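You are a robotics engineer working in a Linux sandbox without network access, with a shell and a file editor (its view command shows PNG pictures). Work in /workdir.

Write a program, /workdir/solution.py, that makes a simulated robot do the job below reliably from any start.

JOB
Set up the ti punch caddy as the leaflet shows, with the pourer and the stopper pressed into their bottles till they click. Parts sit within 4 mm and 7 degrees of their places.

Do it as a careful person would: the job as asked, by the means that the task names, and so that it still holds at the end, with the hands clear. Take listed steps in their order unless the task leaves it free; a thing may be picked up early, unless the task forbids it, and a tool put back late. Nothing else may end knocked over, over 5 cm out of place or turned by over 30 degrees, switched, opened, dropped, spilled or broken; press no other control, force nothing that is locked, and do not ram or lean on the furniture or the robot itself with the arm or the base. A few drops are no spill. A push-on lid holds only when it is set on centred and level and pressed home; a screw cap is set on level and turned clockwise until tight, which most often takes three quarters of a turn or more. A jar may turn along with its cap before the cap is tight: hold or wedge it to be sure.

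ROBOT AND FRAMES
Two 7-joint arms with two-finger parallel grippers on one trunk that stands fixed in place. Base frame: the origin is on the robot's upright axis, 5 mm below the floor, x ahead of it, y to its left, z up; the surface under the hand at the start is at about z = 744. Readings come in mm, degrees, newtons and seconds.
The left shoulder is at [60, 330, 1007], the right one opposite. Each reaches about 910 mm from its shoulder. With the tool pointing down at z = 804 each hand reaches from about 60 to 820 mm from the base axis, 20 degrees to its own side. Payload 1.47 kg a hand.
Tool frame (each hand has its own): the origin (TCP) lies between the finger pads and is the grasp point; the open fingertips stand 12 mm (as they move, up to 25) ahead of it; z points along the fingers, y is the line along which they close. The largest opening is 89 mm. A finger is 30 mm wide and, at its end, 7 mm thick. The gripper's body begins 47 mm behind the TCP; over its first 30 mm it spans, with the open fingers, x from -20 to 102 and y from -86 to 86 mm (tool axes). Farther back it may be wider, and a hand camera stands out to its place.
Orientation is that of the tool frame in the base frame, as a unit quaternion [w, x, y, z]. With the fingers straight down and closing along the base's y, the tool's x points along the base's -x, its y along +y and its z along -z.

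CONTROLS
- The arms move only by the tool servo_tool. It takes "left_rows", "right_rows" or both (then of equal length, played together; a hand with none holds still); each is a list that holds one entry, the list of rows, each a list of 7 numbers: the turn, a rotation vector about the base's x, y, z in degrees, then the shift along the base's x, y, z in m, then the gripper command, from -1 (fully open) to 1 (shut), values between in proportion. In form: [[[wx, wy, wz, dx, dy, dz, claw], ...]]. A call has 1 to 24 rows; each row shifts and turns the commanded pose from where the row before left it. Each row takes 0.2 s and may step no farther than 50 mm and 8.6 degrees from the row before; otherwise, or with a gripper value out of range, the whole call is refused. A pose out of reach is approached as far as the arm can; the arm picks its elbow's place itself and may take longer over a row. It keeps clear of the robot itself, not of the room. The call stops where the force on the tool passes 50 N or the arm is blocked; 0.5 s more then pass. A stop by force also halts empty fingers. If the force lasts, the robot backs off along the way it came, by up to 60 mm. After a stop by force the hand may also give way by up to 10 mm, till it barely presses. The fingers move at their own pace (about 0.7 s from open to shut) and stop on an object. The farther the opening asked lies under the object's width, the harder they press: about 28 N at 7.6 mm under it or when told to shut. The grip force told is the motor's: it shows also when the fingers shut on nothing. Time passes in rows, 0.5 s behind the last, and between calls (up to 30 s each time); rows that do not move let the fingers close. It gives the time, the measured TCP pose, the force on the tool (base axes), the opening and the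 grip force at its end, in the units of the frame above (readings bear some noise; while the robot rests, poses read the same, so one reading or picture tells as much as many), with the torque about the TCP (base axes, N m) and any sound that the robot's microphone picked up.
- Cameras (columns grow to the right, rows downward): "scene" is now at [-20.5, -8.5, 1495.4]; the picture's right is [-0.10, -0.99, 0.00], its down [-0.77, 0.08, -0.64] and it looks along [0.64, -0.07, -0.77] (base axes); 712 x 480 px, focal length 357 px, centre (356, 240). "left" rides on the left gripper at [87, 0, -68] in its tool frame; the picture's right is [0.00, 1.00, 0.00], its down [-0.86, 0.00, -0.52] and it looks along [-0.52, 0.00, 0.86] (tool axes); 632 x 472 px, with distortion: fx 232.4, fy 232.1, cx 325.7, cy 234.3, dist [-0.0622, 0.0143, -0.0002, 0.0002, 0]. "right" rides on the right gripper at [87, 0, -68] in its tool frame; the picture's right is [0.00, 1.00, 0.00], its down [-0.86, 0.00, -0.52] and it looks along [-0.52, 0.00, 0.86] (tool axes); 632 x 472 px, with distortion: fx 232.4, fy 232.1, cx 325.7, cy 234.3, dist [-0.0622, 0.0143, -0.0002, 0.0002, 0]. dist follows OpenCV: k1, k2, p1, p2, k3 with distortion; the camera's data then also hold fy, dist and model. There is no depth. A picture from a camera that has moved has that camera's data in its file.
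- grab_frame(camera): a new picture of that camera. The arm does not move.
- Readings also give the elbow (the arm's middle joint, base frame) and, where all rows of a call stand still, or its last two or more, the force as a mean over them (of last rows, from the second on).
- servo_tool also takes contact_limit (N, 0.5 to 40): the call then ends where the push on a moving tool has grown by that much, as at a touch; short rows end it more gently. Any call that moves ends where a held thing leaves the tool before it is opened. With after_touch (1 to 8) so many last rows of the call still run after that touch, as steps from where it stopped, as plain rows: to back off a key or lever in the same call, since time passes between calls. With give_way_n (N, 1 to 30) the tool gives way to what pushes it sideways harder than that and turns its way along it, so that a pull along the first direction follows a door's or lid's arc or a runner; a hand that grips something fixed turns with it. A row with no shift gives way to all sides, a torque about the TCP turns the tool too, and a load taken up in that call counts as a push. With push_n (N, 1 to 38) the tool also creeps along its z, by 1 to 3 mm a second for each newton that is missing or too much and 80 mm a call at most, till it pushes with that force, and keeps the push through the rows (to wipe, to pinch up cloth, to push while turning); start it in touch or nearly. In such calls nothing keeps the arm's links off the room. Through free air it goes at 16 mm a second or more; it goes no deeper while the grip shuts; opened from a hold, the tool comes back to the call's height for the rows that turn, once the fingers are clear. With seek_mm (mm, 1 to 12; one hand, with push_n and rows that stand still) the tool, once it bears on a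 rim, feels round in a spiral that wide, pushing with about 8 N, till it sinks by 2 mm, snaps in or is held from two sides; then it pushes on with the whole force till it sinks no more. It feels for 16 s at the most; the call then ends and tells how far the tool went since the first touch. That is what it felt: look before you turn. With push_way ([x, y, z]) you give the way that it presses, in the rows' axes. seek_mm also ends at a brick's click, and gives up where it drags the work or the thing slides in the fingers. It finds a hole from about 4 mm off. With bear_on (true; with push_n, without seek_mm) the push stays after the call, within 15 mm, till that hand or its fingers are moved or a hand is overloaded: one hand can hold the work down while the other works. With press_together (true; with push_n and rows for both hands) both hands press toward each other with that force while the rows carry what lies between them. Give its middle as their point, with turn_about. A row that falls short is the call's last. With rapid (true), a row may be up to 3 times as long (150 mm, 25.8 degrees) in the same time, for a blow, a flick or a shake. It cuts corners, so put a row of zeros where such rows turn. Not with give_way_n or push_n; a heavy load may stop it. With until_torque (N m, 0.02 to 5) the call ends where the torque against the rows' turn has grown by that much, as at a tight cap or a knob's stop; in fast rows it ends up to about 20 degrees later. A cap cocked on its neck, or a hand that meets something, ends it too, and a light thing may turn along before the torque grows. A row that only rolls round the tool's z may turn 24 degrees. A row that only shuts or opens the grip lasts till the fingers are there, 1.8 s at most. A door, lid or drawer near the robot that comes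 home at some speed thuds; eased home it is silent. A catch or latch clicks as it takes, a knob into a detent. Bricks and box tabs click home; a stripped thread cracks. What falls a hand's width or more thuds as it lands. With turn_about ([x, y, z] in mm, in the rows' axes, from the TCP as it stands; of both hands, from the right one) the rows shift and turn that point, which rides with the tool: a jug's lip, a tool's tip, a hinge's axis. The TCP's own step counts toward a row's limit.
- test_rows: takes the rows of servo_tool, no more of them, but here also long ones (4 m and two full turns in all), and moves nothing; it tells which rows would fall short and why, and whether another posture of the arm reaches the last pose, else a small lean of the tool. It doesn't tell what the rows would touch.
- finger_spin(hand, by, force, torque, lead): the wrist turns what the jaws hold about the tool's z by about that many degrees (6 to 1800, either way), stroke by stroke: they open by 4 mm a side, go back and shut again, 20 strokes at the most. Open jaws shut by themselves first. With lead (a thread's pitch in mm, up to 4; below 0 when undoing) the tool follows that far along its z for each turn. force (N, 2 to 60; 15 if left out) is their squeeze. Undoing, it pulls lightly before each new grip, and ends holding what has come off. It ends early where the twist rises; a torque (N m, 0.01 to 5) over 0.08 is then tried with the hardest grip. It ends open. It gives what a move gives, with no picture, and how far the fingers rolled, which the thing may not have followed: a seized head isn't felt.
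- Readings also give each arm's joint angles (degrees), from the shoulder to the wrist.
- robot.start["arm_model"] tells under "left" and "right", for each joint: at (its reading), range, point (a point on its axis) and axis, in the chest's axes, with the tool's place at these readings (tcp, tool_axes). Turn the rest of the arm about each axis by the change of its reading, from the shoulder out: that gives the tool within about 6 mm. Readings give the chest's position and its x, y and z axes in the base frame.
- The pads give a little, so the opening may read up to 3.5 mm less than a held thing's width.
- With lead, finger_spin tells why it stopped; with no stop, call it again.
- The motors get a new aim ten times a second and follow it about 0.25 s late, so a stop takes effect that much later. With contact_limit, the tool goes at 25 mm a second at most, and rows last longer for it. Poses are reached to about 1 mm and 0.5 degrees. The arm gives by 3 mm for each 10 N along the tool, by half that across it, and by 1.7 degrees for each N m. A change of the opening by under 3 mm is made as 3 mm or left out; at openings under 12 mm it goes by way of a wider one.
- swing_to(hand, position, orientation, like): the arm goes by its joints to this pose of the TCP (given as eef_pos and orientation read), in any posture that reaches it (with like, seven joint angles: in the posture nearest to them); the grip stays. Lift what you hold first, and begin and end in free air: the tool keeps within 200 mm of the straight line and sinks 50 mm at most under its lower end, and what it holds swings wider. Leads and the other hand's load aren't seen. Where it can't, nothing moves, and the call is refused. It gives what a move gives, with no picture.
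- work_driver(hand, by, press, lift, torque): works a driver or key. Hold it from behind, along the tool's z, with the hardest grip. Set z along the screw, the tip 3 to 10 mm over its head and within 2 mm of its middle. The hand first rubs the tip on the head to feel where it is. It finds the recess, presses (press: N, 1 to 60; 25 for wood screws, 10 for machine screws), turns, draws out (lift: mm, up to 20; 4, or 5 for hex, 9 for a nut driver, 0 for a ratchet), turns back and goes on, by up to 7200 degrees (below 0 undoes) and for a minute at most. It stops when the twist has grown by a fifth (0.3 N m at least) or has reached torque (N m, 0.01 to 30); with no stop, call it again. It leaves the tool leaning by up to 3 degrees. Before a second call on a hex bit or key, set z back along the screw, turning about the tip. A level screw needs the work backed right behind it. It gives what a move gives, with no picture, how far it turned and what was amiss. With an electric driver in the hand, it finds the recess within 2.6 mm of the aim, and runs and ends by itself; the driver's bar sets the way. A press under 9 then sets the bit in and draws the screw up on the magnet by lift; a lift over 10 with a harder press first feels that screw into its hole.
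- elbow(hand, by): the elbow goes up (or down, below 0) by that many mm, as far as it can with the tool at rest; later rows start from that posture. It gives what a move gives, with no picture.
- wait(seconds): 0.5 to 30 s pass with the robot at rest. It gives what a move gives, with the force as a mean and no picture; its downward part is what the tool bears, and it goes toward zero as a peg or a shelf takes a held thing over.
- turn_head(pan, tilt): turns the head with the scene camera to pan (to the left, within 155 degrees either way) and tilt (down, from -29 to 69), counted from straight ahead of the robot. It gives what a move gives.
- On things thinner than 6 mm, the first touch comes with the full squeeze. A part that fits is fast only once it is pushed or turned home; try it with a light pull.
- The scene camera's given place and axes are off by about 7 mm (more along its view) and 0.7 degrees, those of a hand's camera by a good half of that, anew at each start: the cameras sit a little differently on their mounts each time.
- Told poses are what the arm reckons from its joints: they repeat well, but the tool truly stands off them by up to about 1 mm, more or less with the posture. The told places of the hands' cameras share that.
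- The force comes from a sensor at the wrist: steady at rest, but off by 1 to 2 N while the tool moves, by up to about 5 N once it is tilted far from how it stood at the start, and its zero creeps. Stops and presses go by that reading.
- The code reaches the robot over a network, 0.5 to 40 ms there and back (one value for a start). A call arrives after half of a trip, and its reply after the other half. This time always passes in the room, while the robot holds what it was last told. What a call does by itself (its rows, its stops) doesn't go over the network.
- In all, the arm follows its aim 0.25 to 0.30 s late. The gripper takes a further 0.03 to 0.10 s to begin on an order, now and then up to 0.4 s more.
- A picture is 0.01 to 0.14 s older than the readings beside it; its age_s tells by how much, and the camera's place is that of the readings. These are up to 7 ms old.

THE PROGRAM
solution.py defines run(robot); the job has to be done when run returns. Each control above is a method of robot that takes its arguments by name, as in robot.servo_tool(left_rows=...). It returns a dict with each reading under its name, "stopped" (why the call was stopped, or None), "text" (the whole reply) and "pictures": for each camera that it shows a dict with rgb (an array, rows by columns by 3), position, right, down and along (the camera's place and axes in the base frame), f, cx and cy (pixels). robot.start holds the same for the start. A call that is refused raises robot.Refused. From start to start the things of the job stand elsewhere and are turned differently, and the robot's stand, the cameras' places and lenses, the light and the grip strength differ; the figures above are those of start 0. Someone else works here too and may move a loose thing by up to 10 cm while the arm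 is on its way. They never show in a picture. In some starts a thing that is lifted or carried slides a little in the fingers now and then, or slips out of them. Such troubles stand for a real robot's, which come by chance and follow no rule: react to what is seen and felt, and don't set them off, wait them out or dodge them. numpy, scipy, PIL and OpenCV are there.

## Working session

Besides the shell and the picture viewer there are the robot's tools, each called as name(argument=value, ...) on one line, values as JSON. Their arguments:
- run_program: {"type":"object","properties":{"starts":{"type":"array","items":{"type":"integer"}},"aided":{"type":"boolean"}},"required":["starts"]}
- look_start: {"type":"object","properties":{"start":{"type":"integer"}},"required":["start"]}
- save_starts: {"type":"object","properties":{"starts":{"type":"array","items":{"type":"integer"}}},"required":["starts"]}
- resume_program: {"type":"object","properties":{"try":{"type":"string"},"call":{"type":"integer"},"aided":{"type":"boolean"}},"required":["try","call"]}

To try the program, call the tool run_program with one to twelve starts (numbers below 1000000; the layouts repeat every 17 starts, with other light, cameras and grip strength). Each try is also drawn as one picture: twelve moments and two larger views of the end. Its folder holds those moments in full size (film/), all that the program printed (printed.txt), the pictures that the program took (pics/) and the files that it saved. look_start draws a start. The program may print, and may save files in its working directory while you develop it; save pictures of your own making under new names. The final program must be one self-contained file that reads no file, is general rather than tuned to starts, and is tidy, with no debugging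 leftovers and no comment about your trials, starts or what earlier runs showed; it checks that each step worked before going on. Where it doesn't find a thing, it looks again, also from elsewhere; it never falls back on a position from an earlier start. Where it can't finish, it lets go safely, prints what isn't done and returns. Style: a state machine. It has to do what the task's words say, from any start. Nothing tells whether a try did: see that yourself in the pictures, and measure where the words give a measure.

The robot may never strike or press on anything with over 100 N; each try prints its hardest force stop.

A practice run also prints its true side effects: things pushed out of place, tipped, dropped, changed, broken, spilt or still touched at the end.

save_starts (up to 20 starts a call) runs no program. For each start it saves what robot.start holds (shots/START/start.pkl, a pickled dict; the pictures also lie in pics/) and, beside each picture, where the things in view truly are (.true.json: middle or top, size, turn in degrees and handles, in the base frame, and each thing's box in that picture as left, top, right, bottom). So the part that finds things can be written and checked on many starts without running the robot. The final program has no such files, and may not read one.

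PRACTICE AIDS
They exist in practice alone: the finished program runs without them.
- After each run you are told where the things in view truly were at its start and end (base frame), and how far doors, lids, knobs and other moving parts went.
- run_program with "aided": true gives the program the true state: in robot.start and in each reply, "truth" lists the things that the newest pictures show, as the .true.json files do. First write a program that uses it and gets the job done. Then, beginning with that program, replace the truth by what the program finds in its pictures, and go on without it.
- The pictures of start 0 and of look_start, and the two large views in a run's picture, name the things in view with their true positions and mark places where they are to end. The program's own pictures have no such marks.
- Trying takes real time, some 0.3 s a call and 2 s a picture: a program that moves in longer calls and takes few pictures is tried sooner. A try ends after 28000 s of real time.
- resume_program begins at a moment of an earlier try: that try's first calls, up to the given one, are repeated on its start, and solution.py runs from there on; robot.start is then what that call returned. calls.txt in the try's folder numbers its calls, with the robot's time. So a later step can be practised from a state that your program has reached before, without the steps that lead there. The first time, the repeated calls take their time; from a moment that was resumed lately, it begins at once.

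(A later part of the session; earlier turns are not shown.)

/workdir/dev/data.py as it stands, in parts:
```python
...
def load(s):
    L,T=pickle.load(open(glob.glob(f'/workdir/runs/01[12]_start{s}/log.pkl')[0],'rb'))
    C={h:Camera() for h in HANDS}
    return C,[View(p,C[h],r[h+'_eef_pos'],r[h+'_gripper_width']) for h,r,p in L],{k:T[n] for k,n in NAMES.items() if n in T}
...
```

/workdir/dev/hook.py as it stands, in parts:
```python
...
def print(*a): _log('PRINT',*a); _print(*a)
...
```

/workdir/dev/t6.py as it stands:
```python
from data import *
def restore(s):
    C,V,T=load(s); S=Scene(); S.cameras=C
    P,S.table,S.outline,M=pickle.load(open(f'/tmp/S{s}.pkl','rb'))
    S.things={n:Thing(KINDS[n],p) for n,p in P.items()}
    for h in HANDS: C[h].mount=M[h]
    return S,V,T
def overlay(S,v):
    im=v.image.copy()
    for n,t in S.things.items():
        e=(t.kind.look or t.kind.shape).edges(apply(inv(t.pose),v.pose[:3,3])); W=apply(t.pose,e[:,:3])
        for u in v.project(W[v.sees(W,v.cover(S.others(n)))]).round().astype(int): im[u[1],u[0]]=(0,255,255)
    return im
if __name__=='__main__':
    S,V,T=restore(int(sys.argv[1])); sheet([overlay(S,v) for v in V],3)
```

View /workdir/runs/053_start542/film.png

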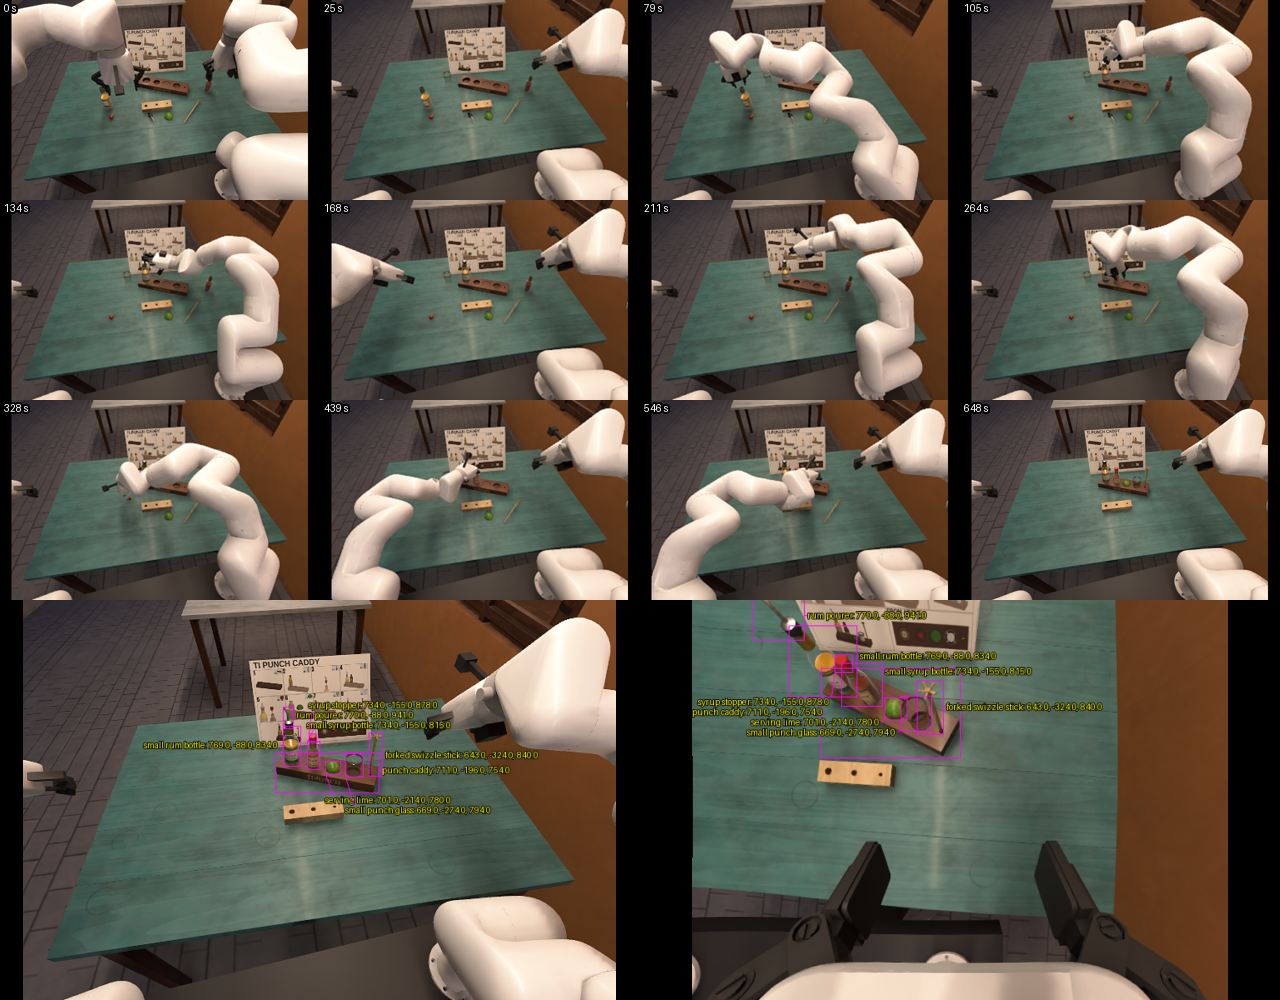

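```bash
cd /workdir && cat runs/053_start548/printed.txt; grep -n "" runs/053_start548/calls.txt | sed -n 235,275p | cut -c1-160; ls runs/053_start548/pics | tr '\n' ' '; echo; ls runs/053_start542/pics | tr '\n' ' '; echo;  ls runs/053_start550/pics | tr '\n' ' '; cat dev/why.py | head -60; cat dev/p8.py | head -40
```

```text
grasp: the fingers missed the lime
The caddy is set up.
235:235 326.4 s servo_tool
236:236 327.4 s servo_tool
237:237 329.2 s servo_tool
238:238 331.8 s wait
239:239 334.9 s swing_to
240:240 336.1 s swing_to
241:241 337.4 s servo_tool
242:242 338.5 s wait
243:243 338.5 s grab_frame
244:244 339.8 s swing_to
245:245 340.8 s wait
246:246 340.9 s grab_frame
247:247 342.6 s swing_to
248:248 343.6 s wait
249:249 343.6 s grab_frame
250:250 345.9 s swing_to
251:251 346.9 s wait
252:252 346.9 s grab_frame
253:253 349.3 s swing_to
254:254 350.3 s wait
255:255 350.3 s grab_frame
256:256 352.8 s swing_to
257:257 354.9 s servo_tool
258:258 355.9 s wait
259:259 355.9 s grab_frame
260:260 357.0 s swing_to
261:261 358.0 s wait
262:262 358.0 s grab_frame
263:263 359.8 s swing_to
264:264 360.8 s wait
265:265 360.8 s grab_frame
266:266 363.0 s swing_to
267:267 364.0 s wait
268:268 364.1 s grab_frame
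269:269 366.5 s swing_to
270:270 367.5 s wait
271:271 367.5 s grab_frame
272:272 398.5 s wait
273:273 398.6 s grab_frame
274:274 398.9 s test_rows
275:275 402.4 s servo_tool
000_left.json 000_left.png 000_right.json 000_right.png 000_scene.json 000_scene.png 009_left.json 009_left.png 012_left.json 012_left.png 016_left.json 016_left.png 020_left.json 020_left.png 023_left.json 023_left.png 027_right.json 027_right.png 030_right.json 030_right.png 034_right.json 034_right.png 038_right.json 038_right.png 041_right.json 041_right.png 046_left.json 046_left.png 053_left.json 053_left.png 058_left.json 058_left.png 066_left.json 066_left.png 072_left.json 072_left.png 083_left.json 083_left.png 091_left.json 091_left.png 102_left.json 102_left.png 110_left.json 110_left.png 118_left.json 118_left.png 122_left.json 122_left.png 130_left.json 130_left.png 140_left.json 140_left.png 145_left.json 145_left.png 158_left.json 158_left.png 166_left.json 166_left.png 178_left.json 178_left.png 189_right.json 189_right.png 195_right.json 195_right.png 200_right.json 200_right.png 207_right.json 207_right.png 215_right.json 215_right.png 220_right.json 220_right.png 227_right.json 227_right.png 231_right.json 231_right.png 239_right.json 239_right.png 246_left.json 246_left.png 256_left.json 256_left.png 260_left.json 260_left.png 275_left.json 275_left.png 279_left.json 279_left.png 282_left.json 282_left.png 285_left.json 285_left.png 288_left.json 288_left.png 292_right.json 292_right.png 295_right.json 295_right.png 299_right.json 299_right.png 302_right.json 302_right.png 305_right.json 305_right.png 308_right.json 308_right.png 315_left.json 315_left.png 321_left.json 321_left.png 328_left.json 328_left.png 335_left.json 335_left.png 339_left.json 339_left.png 347_left.json 347_left.png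 350_left.json 350_left.png 358_left.json 358_left.png 363_left.json 363_left.png 370_left.json 370_left.png 376_left.json 376_left.png 383_left.json 383_left.png 389_left.json 389_left.png 395_left.json 395_left.png 400_left.json 400_left.png 408_left.json 408_left.png 415_left.json 415_left.png 420_left.json 420_left.png 423_left.json 423_left.png 426_left.json 426_left.png 429_left.json 429_left.png 433_left.json 433_left.png 436_right.json 436_right.png 439_right.json 439_right.png 442_right.json 442_right.png 445_right.json 445_right.png 448_right.json 448_right.png 
000_left.json 000_left.png 000_right.json 000_right.png 000_scene.json 000_scene.png 009_left.json 009_left.png 012_left.json 012_left.png 016_left.json 016_left.png 019_left.json 019_left.png 023_left.json 023_left.png 026_right.json 026_right.png 030_right.json 030_right.png 033_right.json 033_right.png 037_right.json 037_right.png 040_right.json 040_right.png 047_right.json 047_right.png 054_right.json 054_right.png 059_right.json 059_right.png 067_right.json 067_right.png 075_right.json 075_right.png 084_right.json 084_right.png 091_right.json 091_right.png 095_right.json 095_right.png 104_right.json 104_right.png 115_right.json 115_right.png 122_left.json 122_left.png 129_right.json 129_right.png 139_right.json 139_right.png 147_right.json 147_right.png 166_right.json 166_right.png 174_right.json 174_right.png 186_right.json 186_right.png 190_right.json 190_right.png 197_right.json 197_right.png 201_right.json 201_right.png 209_right.json 209_right.png 214_right.json 214_right.png 220_right.json 220_right.png 230_right.json 230_right.png 239_right.json 239_right.png 248_right.json 248_right.png 265_right.json 265_right.png 271_right.json 271_right.png 281_right.json 281_right.png 284_right.json 284_right.png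 287_right.json 287_right.png 290_right.json 290_right.png 294_right.json 294_right.png 297_left.json 297_left.png 300_left.json 300_left.png 303_left.json 303_left.png 306_left.json 306_left.png 309_left.json 309_left.png 312_left.json 312_left.png 318_right.json 318_right.png 324_right.json 324_right.png 331_left.json 331_left.png 337_left.json 337_left.png 345_left.json 345_left.png 353_left.json 353_left.png 360_right.json 360_right.png 370_right.json 370_right.png 377_right.json 377_right.png 384_right.json 384_right.png 392_right.json 392_right.png 399_right.json 399_right.png 404_right.json 404_right.png 408_right.json 408_right.png 419_left.json 419_left.png 423_left.json 423_left.png 429_left.json 429_left.png 439_left.json 439_left.png 446_left.json 446_left.png 454_right.json 454_right.png 461_right.json 461_right.png 467_right.json 467_right.png 478_right.json 478_right.png 488_right.json 488_right.png 494_right.json 494_right.png 497_right.json 497_right.png 500_right.json 500_right.png 503_right.json 503_right.png 506_right.json 506_right.png 510_left.json 510_left.png 514_left.json 514_left.png 517_left.json 517_left.png 520_left.json 520_left.png 523_left.json 523_left.png 
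000_left.json 000_left.png 000_right.json 000_right.png 000_scene.json 000_scene.png 009_left.json 009_left.png 012_left.json 012_left.png 016_left.json 016_left.png 019_left.json 019_left.png 023_left.json 023_left.png 026_right.json 026_right.png 030_right.json 030_right.png 033_right.json 033_right.png 037_right.json 037_right.png 040_right.json 040_right.png 046_left.json 046_left.png 054_left.json 054_left.png 058_left.json 058_left.png 067_left.json 067_left.png 076_left.json 076_left.png 084_right.json 084_right.png 091_right.json 091_right.png 096_right.json 096_right.png 104_right.json 104_right.png 114_right.json 114_right.png 124_left.json 124_left.png 131_right.json 131_right.png 138_right.json 138_right.png 141_right.json 141_right.png 145_right.json 145_right.png 148_right.json 148_right.png 151_right.json 151_right.png 156_left.json 156_left.png 159_left.json 159_left.png 162_left.json 162_left.png 165_left.json 165_left.png 169_left.json 169_left.png 172_left.json 172_left.png 178_left.json 178_left.png 188_left.json 188_left.png 196_right.json 196_right.png 206_right.json 206_right.png 213_right.json 213_right.png 223_left.json 223_left.png 234_left.json 234_left.png 246_left.json 246_left.png 252_right.json 252_right.png 258_right.json 258_right.png 262_right.json 262_right.png 270_right.json 270_right.png 280_right.json 280_right.png 288_right.json 288_right.png 298_right.json 298_right.png 305_right.json 305_right.png 312_right.json 312_right.png 317_right.json 317_right.png 324_right.json 324_right.png 331_right.json 331_right.png 339_right.json 339_right.png 348_left.json 348_left.png 360_left.json 360_left.png 367_right.json 367_right.png 375_right.json 375_right.png 379_right.json 379_right.png 386_right.json 386_right.png 390_right.json 390_right.png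 396_right.json 396_right.png 402_left.json 402_left.png 408_left.json 408_left.png 414_left.json 414_left.png 421_left.json 421_left.png 428_right.json 428_right.png 435_right.json 435_right.png 442_right.json 442_right.png 449_right.json 449_right.png 454_right.json 454_right.png 465_left.json 465_left.png 474_left.json 474_left.png 480_left.json 480_left.png 486_left.json 486_left.png 489_left.json 489_left.png 492_left.json 492_left.png 495_left.json 495_left.png 498_left.json 498_left.png 502_right.json 502_right.png 505_right.json 505_right.png 508_right.json 508_right.png 511_right.json 511_right.png 514_right.json 514_right.png from p9 import *
from collections import Counter
def stage(P,t):
    sp=P.spaces[t.arm]; take=t.source@t.grasp; w=t.width
    if any(sp.hand_room(backed(take,d),w+PLAY)<0 for d in(18,36,STANDOFF)): return 'a'
    lifted=P.scene.hover(P.name,t.source)@t.grasp; q=sp.posture([backed(take),take,lifted])
    if q is None: return 'p'
    s=sp.kin.settle(q,lifted)
    if s is None or sp.room(s,w)<=0: return 'h'
    if sp.room(s,w,(P.kind.shape,inv(t.grasp)))<=-3: return 'l'
    return '.' if sp.visitable(q,w+2*PLAY) else 'v'
def why(S,n,G=None):
    arms=arms_for(S); P=Planner(S,arms,n); print(n,P.pose[:3,3],S.table,'head',round(heading(P.pose[:,2])),'lean',lean(P.pose).round(),S.things['caddy'].pose[:3,3])
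    G=G or [*P.holds(P.pose),*P.pinches((0,*ROLLS))]; C=Counter(); rows=[]
    for g,w in ((t.grasp,t.width) for t in G):
        T=P.pose@g
        for a in arms:
            sp=P.spaces[a]; d=np.linalg.norm(backed(T,247)[:3,3]-a.kinematics.shoulder)
            if d>730: C['far']+=1; continue
            Q,aw=a.kinematics.postures(T)
            if not len(Q): C['noik']+=1; continue
            h=clearance(T,gripper(w+PLAY),sp.cloud,sp.table)-HAND_MARGINS
            ar=max(sp.arm_room(Q[k]) for k in np.argsort(aw)[:40:8]); al=max(sp.arm_room(q) for q in Q[::1+len(Q)//12]) if h.min()>0 else -99
            rows.append((round(min(h.min(),ar),1),round(h.min(),1),h.argmin(),a.hand,round(d),round(ar),round(al),desc(T),round(np.degrees(np.arcsin(T[2,1]))),w,g[:3,3].round()))
    print(C,len(rows))
    for r in sorted(rows,key=lambda r:-r[0])[:2]: print('  ',*r)
    for rolls in ((0,),ROLLS):
        tk=P.first_takes([*P.holds(P.pose),*P.pinches(rolls)]); print('takes',len(tk),''.join(stage(P,t) for t in tk[:30]),''.join(stage(P,t) for t in tk[30::1+len(tk)//30]))
if __name__=='__main__':
    from fall import fallen
    ims=[]
    for a in sys.argv[1:]:
        S,n=(base(a.split(':')[0]),a.split(':')[1]) if ':' in a else fallen(int(a)); print('==',a); why(S,n); ims.append(cv2.resize(draw(S,a+n),None,fx=1.3,fy=1.3))
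    sheet(ims,4)
from t6 import *
def base(s):
    S=Scene(); P,S.table,S.outline,M=pickle.load(open(f'/tmp/S{s}.pkl','rb'))
    S.things={n:Thing(KINDS[n],p) for n,p in P.items()}
    for h in HANDS: S.cameras[h].mount=M[h]
    return S
def draw(S,title):
    im=np.full((230,300,3),255,np.uint8); f=lambda p:np.c_[150-p[:,1]/5.2,230-p[:,0]/5.2].astype(np.int32)
    cv2.polylines(im,[f(S.outline)],True,(0,150,150))
    col=dict(caddy=(150,80,40),leaflet=(160,160,160),block=(220,190,120),rum=(255,140,0),syrup=(200,0,200),lime=(0,200,0),glass=(0,120,255),stick=(100,100,0),pourer=(0,0,0),stopper=(255,0,0))
    for n,t in S.things.items(): cv2.fillPoly(im,[cv2.convexHull(f(apply(t.pose,t.kind.shape.cloud)))],col[n])
    cv2.putText(im,title,(3,222),0,.5,(0,0,0)); return im
if __name__=='__main__':
    sheet([draw(base(s),str(s)) for s in range(17)],5)
    for s in range(17):
        S=base(s); C={n:apply(t.pose,t.kind.shape.cloud)[:,:2] for n,t in S.things.items()}
        print(s,{n[:3]:int(S.room(C[n],n).min()) for n in C},np.mean([C[n].mean(0) for n in C if n in PARTS or n=='caddy'],0).round())
```

```bash
cd /workdir && python3 - <<'E'
from PIL import Image
fs=['runs/053_start548/pics/246_left.png','runs/053_start548/pics/256_left.png','runs/053_start548/pics/260_left.png','runs/053_start548/pics/315_left.png','runs/053_start550/pics/131_right.png','runs/053_start542/pics/271_right.png']
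W=Image.new('RGB',(1500,750))
for i,f in enumerate(fs): W.paste(Image.open(f).resize((500,375)),(i%3*500,i//3*375))
W.save('/tmp/v.png')
E
```

```text
(no output)
```

View /tmp/v.png

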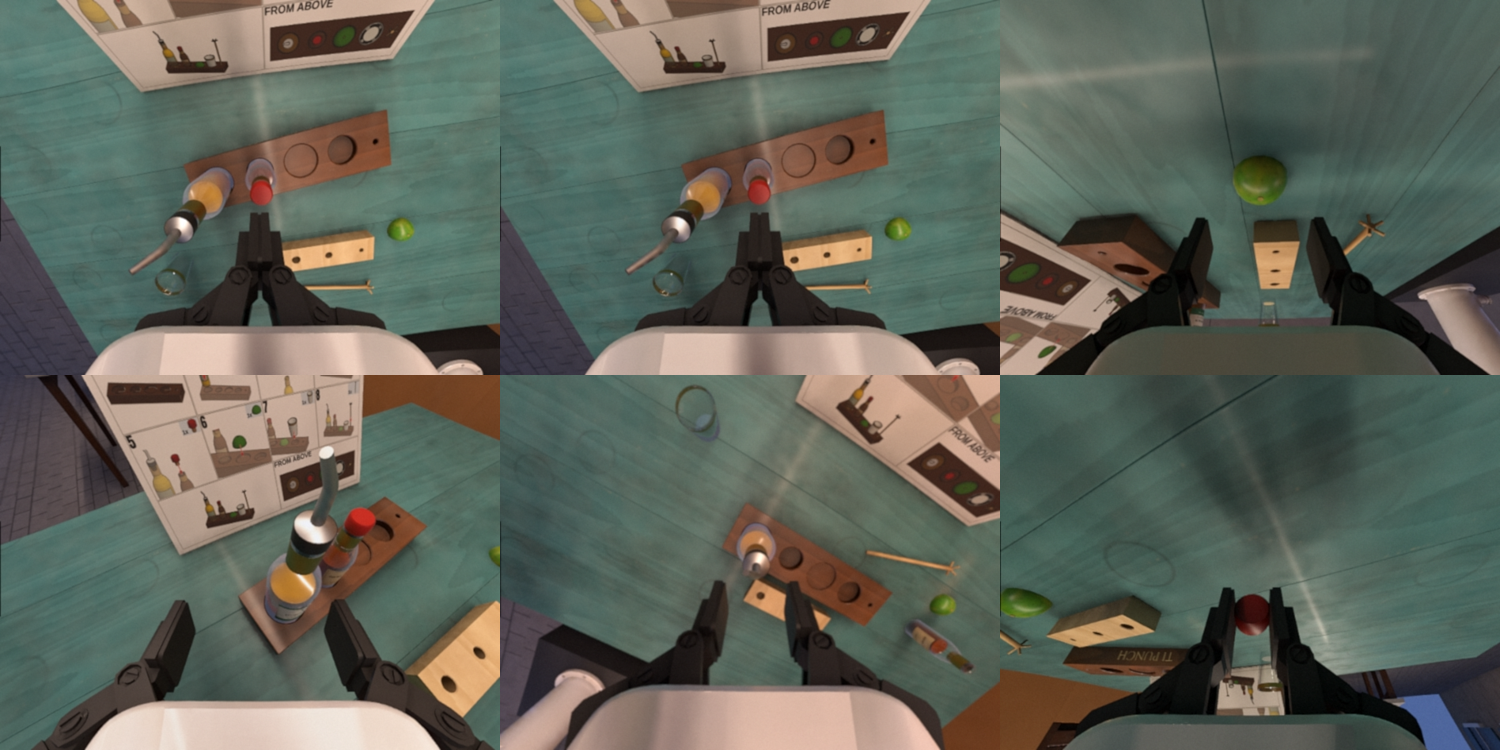

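```bash
cd /workdir && python3 - <<'E'
from PIL import Image
import json
p='runs/053_start548/pics/'
fs=[p+'016_left.png',p+'282_left.png',p+'335_left.png',p+'339_left.png',p+'347_left.png',p+'350_left.png']
W=Image.new('RGB',(1500,750))
for i,f in enumerate(fs):
    W.paste(Image.open(f).resize((500,375)),(i%3*500,i//3*375)); print(f,json.load(open(f[:-3]+'json'))['position'])
W.save('/tmp/v.png')
E
sed -n 222,240p runs/053_start548/calls.txt
```

```text
runs/053_start548/pics/016_left.png [499.5, 103.5, 1217.1]
runs/053_start548/pics/282_left.png [499.4, 104.0, 1215.9]
runs/053_start548/pics/335_left.png [634.9, -189.4, 900.6]
runs/053_start548/pics/339_left.png [758.9, 149.3, 939.4]
runs/053_start548/pics/347_left.png [745.6, 125.3, 960.8]
runs/053_start548/pics/350_left.png [682.7, -36.3, 939.4]
222 310.3 s servo_tool
223 311.7 s servo_tool
224 312.7 s wait
225 312.7 s grab_frame
226 315.6 s servo_tool
227 317.5 s swing_to
228 318.5 s wait
229 318.5 s grab_frame
230 319.9 s servo_tool
231 322.3 s servo_tool
232 323.4 s servo_tool
233 324.4 s servo_tool
234 325.3 s servo_tool
235 326.4 s servo_tool
236 327.4 s servo_tool
237 329.2 s servo_tool
238 331.8 s wait
239 334.9 s swing_to
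240 336.1 s swing_to
```

View /tmp/v.png

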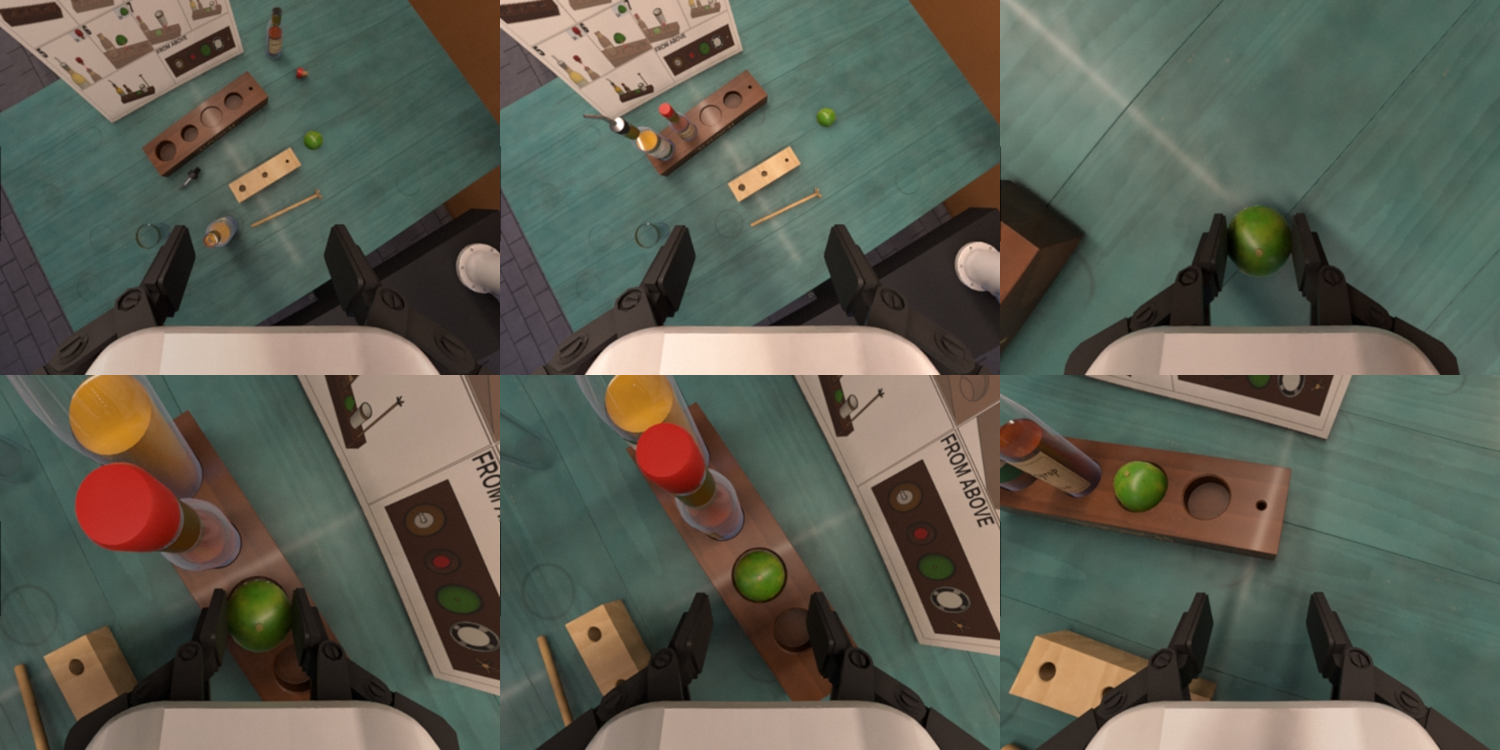

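```bash
cd /workdir && export OMP_NUM_THREADS=1 OPENBLAS_NUM_THREADS=1 && ls /tmp/S*.pkl | tr '\n' ' '; cd dev && timeout 550 python3 why.py 519:stick 69:glass 103:glass 2>&1 | cut -c1-260
```

```text
/tmp/S0.pkl /tmp/S1.pkl /tmp/S10.pkl /tmp/S11.pkl /tmp/S12.pkl /tmp/S13.pkl /tmp/S14.pkl /tmp/S15.pkl /tmp/S16.pkl /tmp/S2.pkl /tmp/S3.pkl /tmp/S33.pkl /tmp/S4.pkl /tmp/S472.pkl /tmp/S473.pkl /tmp/S475.pkl /tmp/S476.pkl /tmp/S477.pkl /tmp/S5.pkl /tmp/S519.pkl /tmp/S533.pkl /tmp/S539.pkl /tmp/S6.pkl /tmp/S7.pkl /tmp/S8.pkl /tmp/S9.pkl == 519:stick
stick [838.9 122.2 751.9] 747.6860336386516 head -80 lean 87.0 [591.9 126.  747.7]
Counter({'far': 6839, 'noik': 407}) 488
   -4.8 -4.1 1 left 698 -5 -99 -51/35 -18 7 [-24.  -8.  26.]
   -5.4 -5.4 5 left 688 -1 -99 -21/30 -26 7 [-22. -11.  33.]
takes 0  
takes 0  
Traceback (most recent call last):
  File "/workdir/dev/why.py", line 33, in <module>
    S,n=(base(a.split(':')[0]),a.split(':')[1]) if ':' in a else fallen(int(a)); print('==',a); why(S,n); ims.append(cv2.resize(draw(S,a+n),None,fx=1.3,fy=1.3))
         ~~~~^^^^^^^^^^^^^^^^^
  File "/workdir/dev/p8.py", line 3, in base
    S=Scene(); P,S.table,S.outline,M=pickle.load(open(f'/tmp/S{s}.pkl','rb'))
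                                                 ~~~~^^^^^^^^^^^^^^^^^^^^^^^
FileNotFoundError: [Errno 2] No such file or directory: '/tmp/S69.pkl'
```

```bash
cd /workdir && ls shots | tr '\n' ' '; ls runs | grep -E "start(69|103|519)$"; cat dev/t6.py | head -30; cat dev/fake.py | head -50; ls runs/*_start519
```

```text
0 1 10 101 11 118 12 13 137 14 15 152 154 16 169 17 171 18 188 2 205 222 23 239 256 273 290 3 33 340 342 343 344 345 346 347 348 349 35 350 351 352 353 354 355 357 359 360 361 362 363 364 365 366 367 368 369 370 371 372 374 376 377 378 379 380 381 382 383 384 385 386 387 388 389 391 393 394 395 396 397 398 399 4 40 400 401 402 403 404 405 406 5 50 52 6 67 69 7 8 84 86 9 033_start103
036_start103
045_start519
052_start519
from data import *
def restore(s):
    C,V,T=load(s); S=Scene(); S.cameras=C
    P,S.table,S.outline,M=pickle.load(open(f'/tmp/S{s}.pkl','rb'))
    S.things={n:Thing(KINDS[n],p) for n,p in P.items()}
    for h in HANDS: C[h].mount=M[h]
    return S,V,T
def overlay(S,v):
    im=v.image.copy()
    for n,t in S.things.items():
        e=(t.kind.look or t.kind.shape).edges(apply(inv(t.pose),v.pose[:3,3])); W=apply(t.pose,e[:,:3])
        for u in v.project(W[v.sees(W,v.cover(S.others(n)))]).round().astype(int): im[u[1],u[0]]=(0,255,255)
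    return im
if __name__=='__main__':
    S,V,T=restore(int(sys.argv[1])); sheet([overlay(S,v) for v in V],3)
from r import *
import lib
np.set_printoptions(precision=1,suppress=True,linewidth=200)
class Rob:
    Refused=RuntimeError
    def __init__(s,st): s.start=st
def arms_for(S,replies=None):
    st=pickle.load(open('/workdir/shots/0/start.pkl','rb'))
    A=[Arm(Rob(st),h,S) for h in HANDS]; A[0].other,A[1].other=A[::-1]
    for i,a in enumerate(A):
        if replies: a.reply=replies[i]
        else: setq(a,a.lookout(*PARK))
    return A
def setq(a,q,w=None):
    T=a.kinematics.tool(q); a.reply=dict(a.reply); h=a.hand
    a.reply[h+'_joint angles']=q; a.reply[h+'_eef_pos']=T[:3,3]; a.reply[h+'_orientation']=np.roll(Rotation.from_matrix(T[:3,:3]).as_quat(),1)
    if w is not None: a.reply[h+'_gripper_width']=w
runs/045_start519:
calls.txt
film
film.png
log.pkl
log.txt
pics
printed.txt
solution.py

runs/052_start519:
calls.txt
film
film.png
log.pkl
log.txt
pics
printed.txt
solution.py
```

View /workdir/runs/052_start519/film.png

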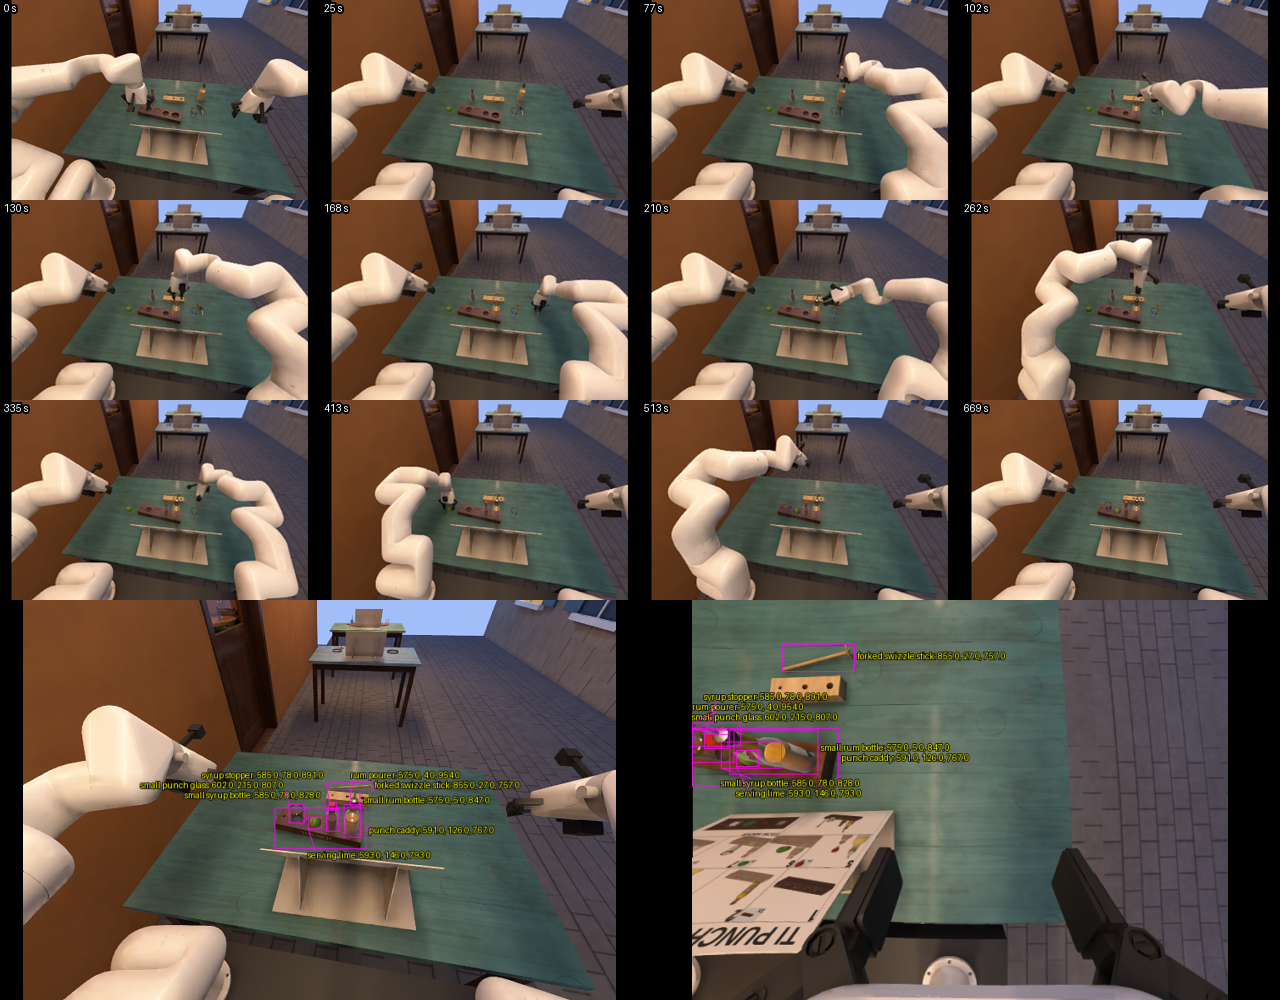

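```bash
cd /workdir && ls shots/69 shots/69/pics; python3 - <<'E'
import json,glob,os,numpy as np
rows=[]
for d in sorted(glob.glob('shots/*'),key=lambda d:int(d.split('/')[1])):
    T={}
    for f in glob.glob(d+'/**/*.true.json',recursive=True):
        j=json.load(open(f))
        for t in (j if isinstance(j,list) else j.get('things',j)):
            T[t['name']]=t
    rows.append((int(d.split('/')[1]),T))
print(rows[0][1]['forked swizzle stick'])
n=0
for s,T in rows:
    far={k:(round(min(np.hypot(t['middle'][0]-60,t['middle'][1]-y) for y in(330,-330))),t['middle'][:2]) for k,t in T.items() if 'middle' in t and 'block' not in k and 'caddy' not in k}
    fl='punch caddy' in T and 'drying block' in T and T['drying block']['middle'][0]>T['punch caddy']['middle'][0]+20
    big={k:v for k,v in far.items() if v[0]>800}
    if big or fl: print(s,s%17,'FLIP' if fl else '',big)
print(len(rows))
E
```

```text
shots/69:
pics
start.pkl

shots/69/pics:
000_left.json
000_left.png
000_left.true.json
000_right.json
000_right.png
000_right.true.json
000_scene.json
000_scene.png
000_scene.true.json
{'name': 'forked swizzle stick', 'centre': [633.0, -396.0, 753.0], 'size': [30.0, 31.0, 194.0], 'yaw': 77.0, 'tilt': 87, 'foot_top_z': [732.0, 773.0], 'box': [17, 247, 111, 275]}Traceback (most recent call last):
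  File "<stdin>", line 14, in <module>
KeyError: 'middle'
```

```bash
cd /workdir && python3 - <<'E'
import json,glob,os,numpy as np
rows=[]
for d in sorted(glob.glob('shots/*'),key=lambda d:int(d.split('/')[1])):
    T={}
    for f in glob.glob(d+'/**/*.true.json',recursive=True):
        j=json.load(open(f))
        for t in (j if isinstance(j,list) else j.get('things',j)):
            T[t['name']]=t
    rows.append((int(d.split('/')[1]),T))
for s,T in rows:
    far={k:(round(min(np.hypot(t['centre'][0]-60,t['centre'][1]-y) for y in(330,-330))),t['centre'][:2],t['yaw']) for k,t in T.items() if 'centre' in t and 'block' not in k and 'caddy' not in k}
    fl='punch caddy' in T and 'drying block' in T and T['drying block']['centre'][0]>T['punch caddy']['centre'][0]+20
    big={k:v for k,v in far.items() if v[0]>800}
    if big: print(s,s%17,'FLIP' if fl else '',big)
print(len(rows))
E
```

```text
1 1  {'small syrup bottle': (870, [911.0, 149.0], -131.0)}
4 4  {'small syrup bottle': (812, [846.0, -127.0], -90.0)}
5 5  {'small rum bottle': (828, [848.0, 77.0], 34.0)}
10 10  {'syrup stopper': (808, [829.0, -83.0], -96.0)}
12 12  {'small syrup bottle': (805, [812.0, 42.0], 33.0)}
15 15  {'small punch glass': (820, [825.0, 34.0], -35.0)}
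16 16  {'syrup stopper': (882, [923.0, -149.0], -109.0)}
18 1  {'small syrup bottle': (870, [911.0, 149.0], -131.0)}
33 16  {'syrup stopper': (882, [923.0, -148.0], -109.0)}
35 1  {'small syrup bottle': (870, [911.0, 149.0], -131.0)}
50 16 FLIP {'syrup stopper': (882, [923.0, -148.0], -109.0)}
52 1  {'small syrup bottle': (870, [911.0, 149.0], -131.0)}
69 1  {'small rum bottle': (853, [909.0, 249.0], -60.0), 'small punch glass': (857, [917.0, 353.0], -176.0), 'rum pourer': (801, [829.0, 106.0], 48.0)}
86 1  {'small syrup bottle': (870, [911.0, 149.0], -131.0)}
101 16  {'syrup stopper': (882, [923.0, -149.0], -109.0)}
118 16  {'syrup stopper': (882, [923.0, -149.0], -109.0)}
137 1  {'small syrup bottle': (870, [911.0, 149.0], -131.0)}
152 16  {'syrup stopper': (882, [923.0, -149.0], -109.0)}
154 1  {'small syrup bottle': (870, [911.0, 149.0], -131.0)}
169 16  {'syrup stopper': (882, [923.0, -149.0], -109.0)}
171 1  {'small syrup bottle': (870, [911.0, 149.0], -131.0)}
188 1  {'small syrup bottle': (870, [911.0, 149.0], -131.0)}
205 1  {'small syrup bottle': (870, [911.0, 149.0], -131.0)}
222 1  {'small syrup bottle': (870, [911.0, 149.0], -131.0)}
239 1  {'small syrup bottle': (870, [911.0, 149.0], -131.0)}
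256 1  {'small syrup bottle': (870, [911.0, 149.0], -131.0)}
273 1  {'small syrup bottle': (870, [911.0, 149.0], -131.0)}
290 1  {'small syrup bottle': (870, [911.0, 149.0], -131.0)}
344 4  {'small syrup bottle': (812, [846.0, -127.0], -90.0)}
345 5  {'small rum bottle': (828, [848.0, 77.0], 34.0)}
352 12  {'small syrup bottle': (805, [812.0, 42.0], 33.0)}
355 15  {'small punch glass': (820, [825.0, 34.0], -35.0)}
361 4  {'small syrup bottle': (812, [846.0, -127.0], -90.0)}
362 5  {'small rum bottle': (828, [848.0, 77.0], 34.0)}
367 10  {'leaflet': (923, [953.0, -95.0], -90.0)}
369 12  {'small syrup bottle': (805, [812.0, 42.0], 33.0)}
372 15  {'small punch glass': (820, [825.0, 34.0], -35.0)}
378 4  {'small syrup bottle': (812, [846.0, -127.0], -90.0)}
379 5  {'small rum bottle': (828, [848.0, 77.0], 34.0)}
384 10  {'syrup stopper': (808, [829.0, -83.0], -96.0)}
386 12  {'small syrup bottle': (805, [812.0, 42.0], 33.0)}
389 15  {'small punch glass': (820, [825.0, 34.0], -35.0)}
395 4  {'small syrup bottle': (812, [846.0, -127.0], -90.0)}
396 5  {'small rum bottle': (828, [848.0, 77.0], 34.0)}
403 12  {'small syrup bottle': (805, [812.0, 42.0], 33.0)}
406 15  {'small punch glass': (820, [825.0, 34.0], -35.0)}
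103
```

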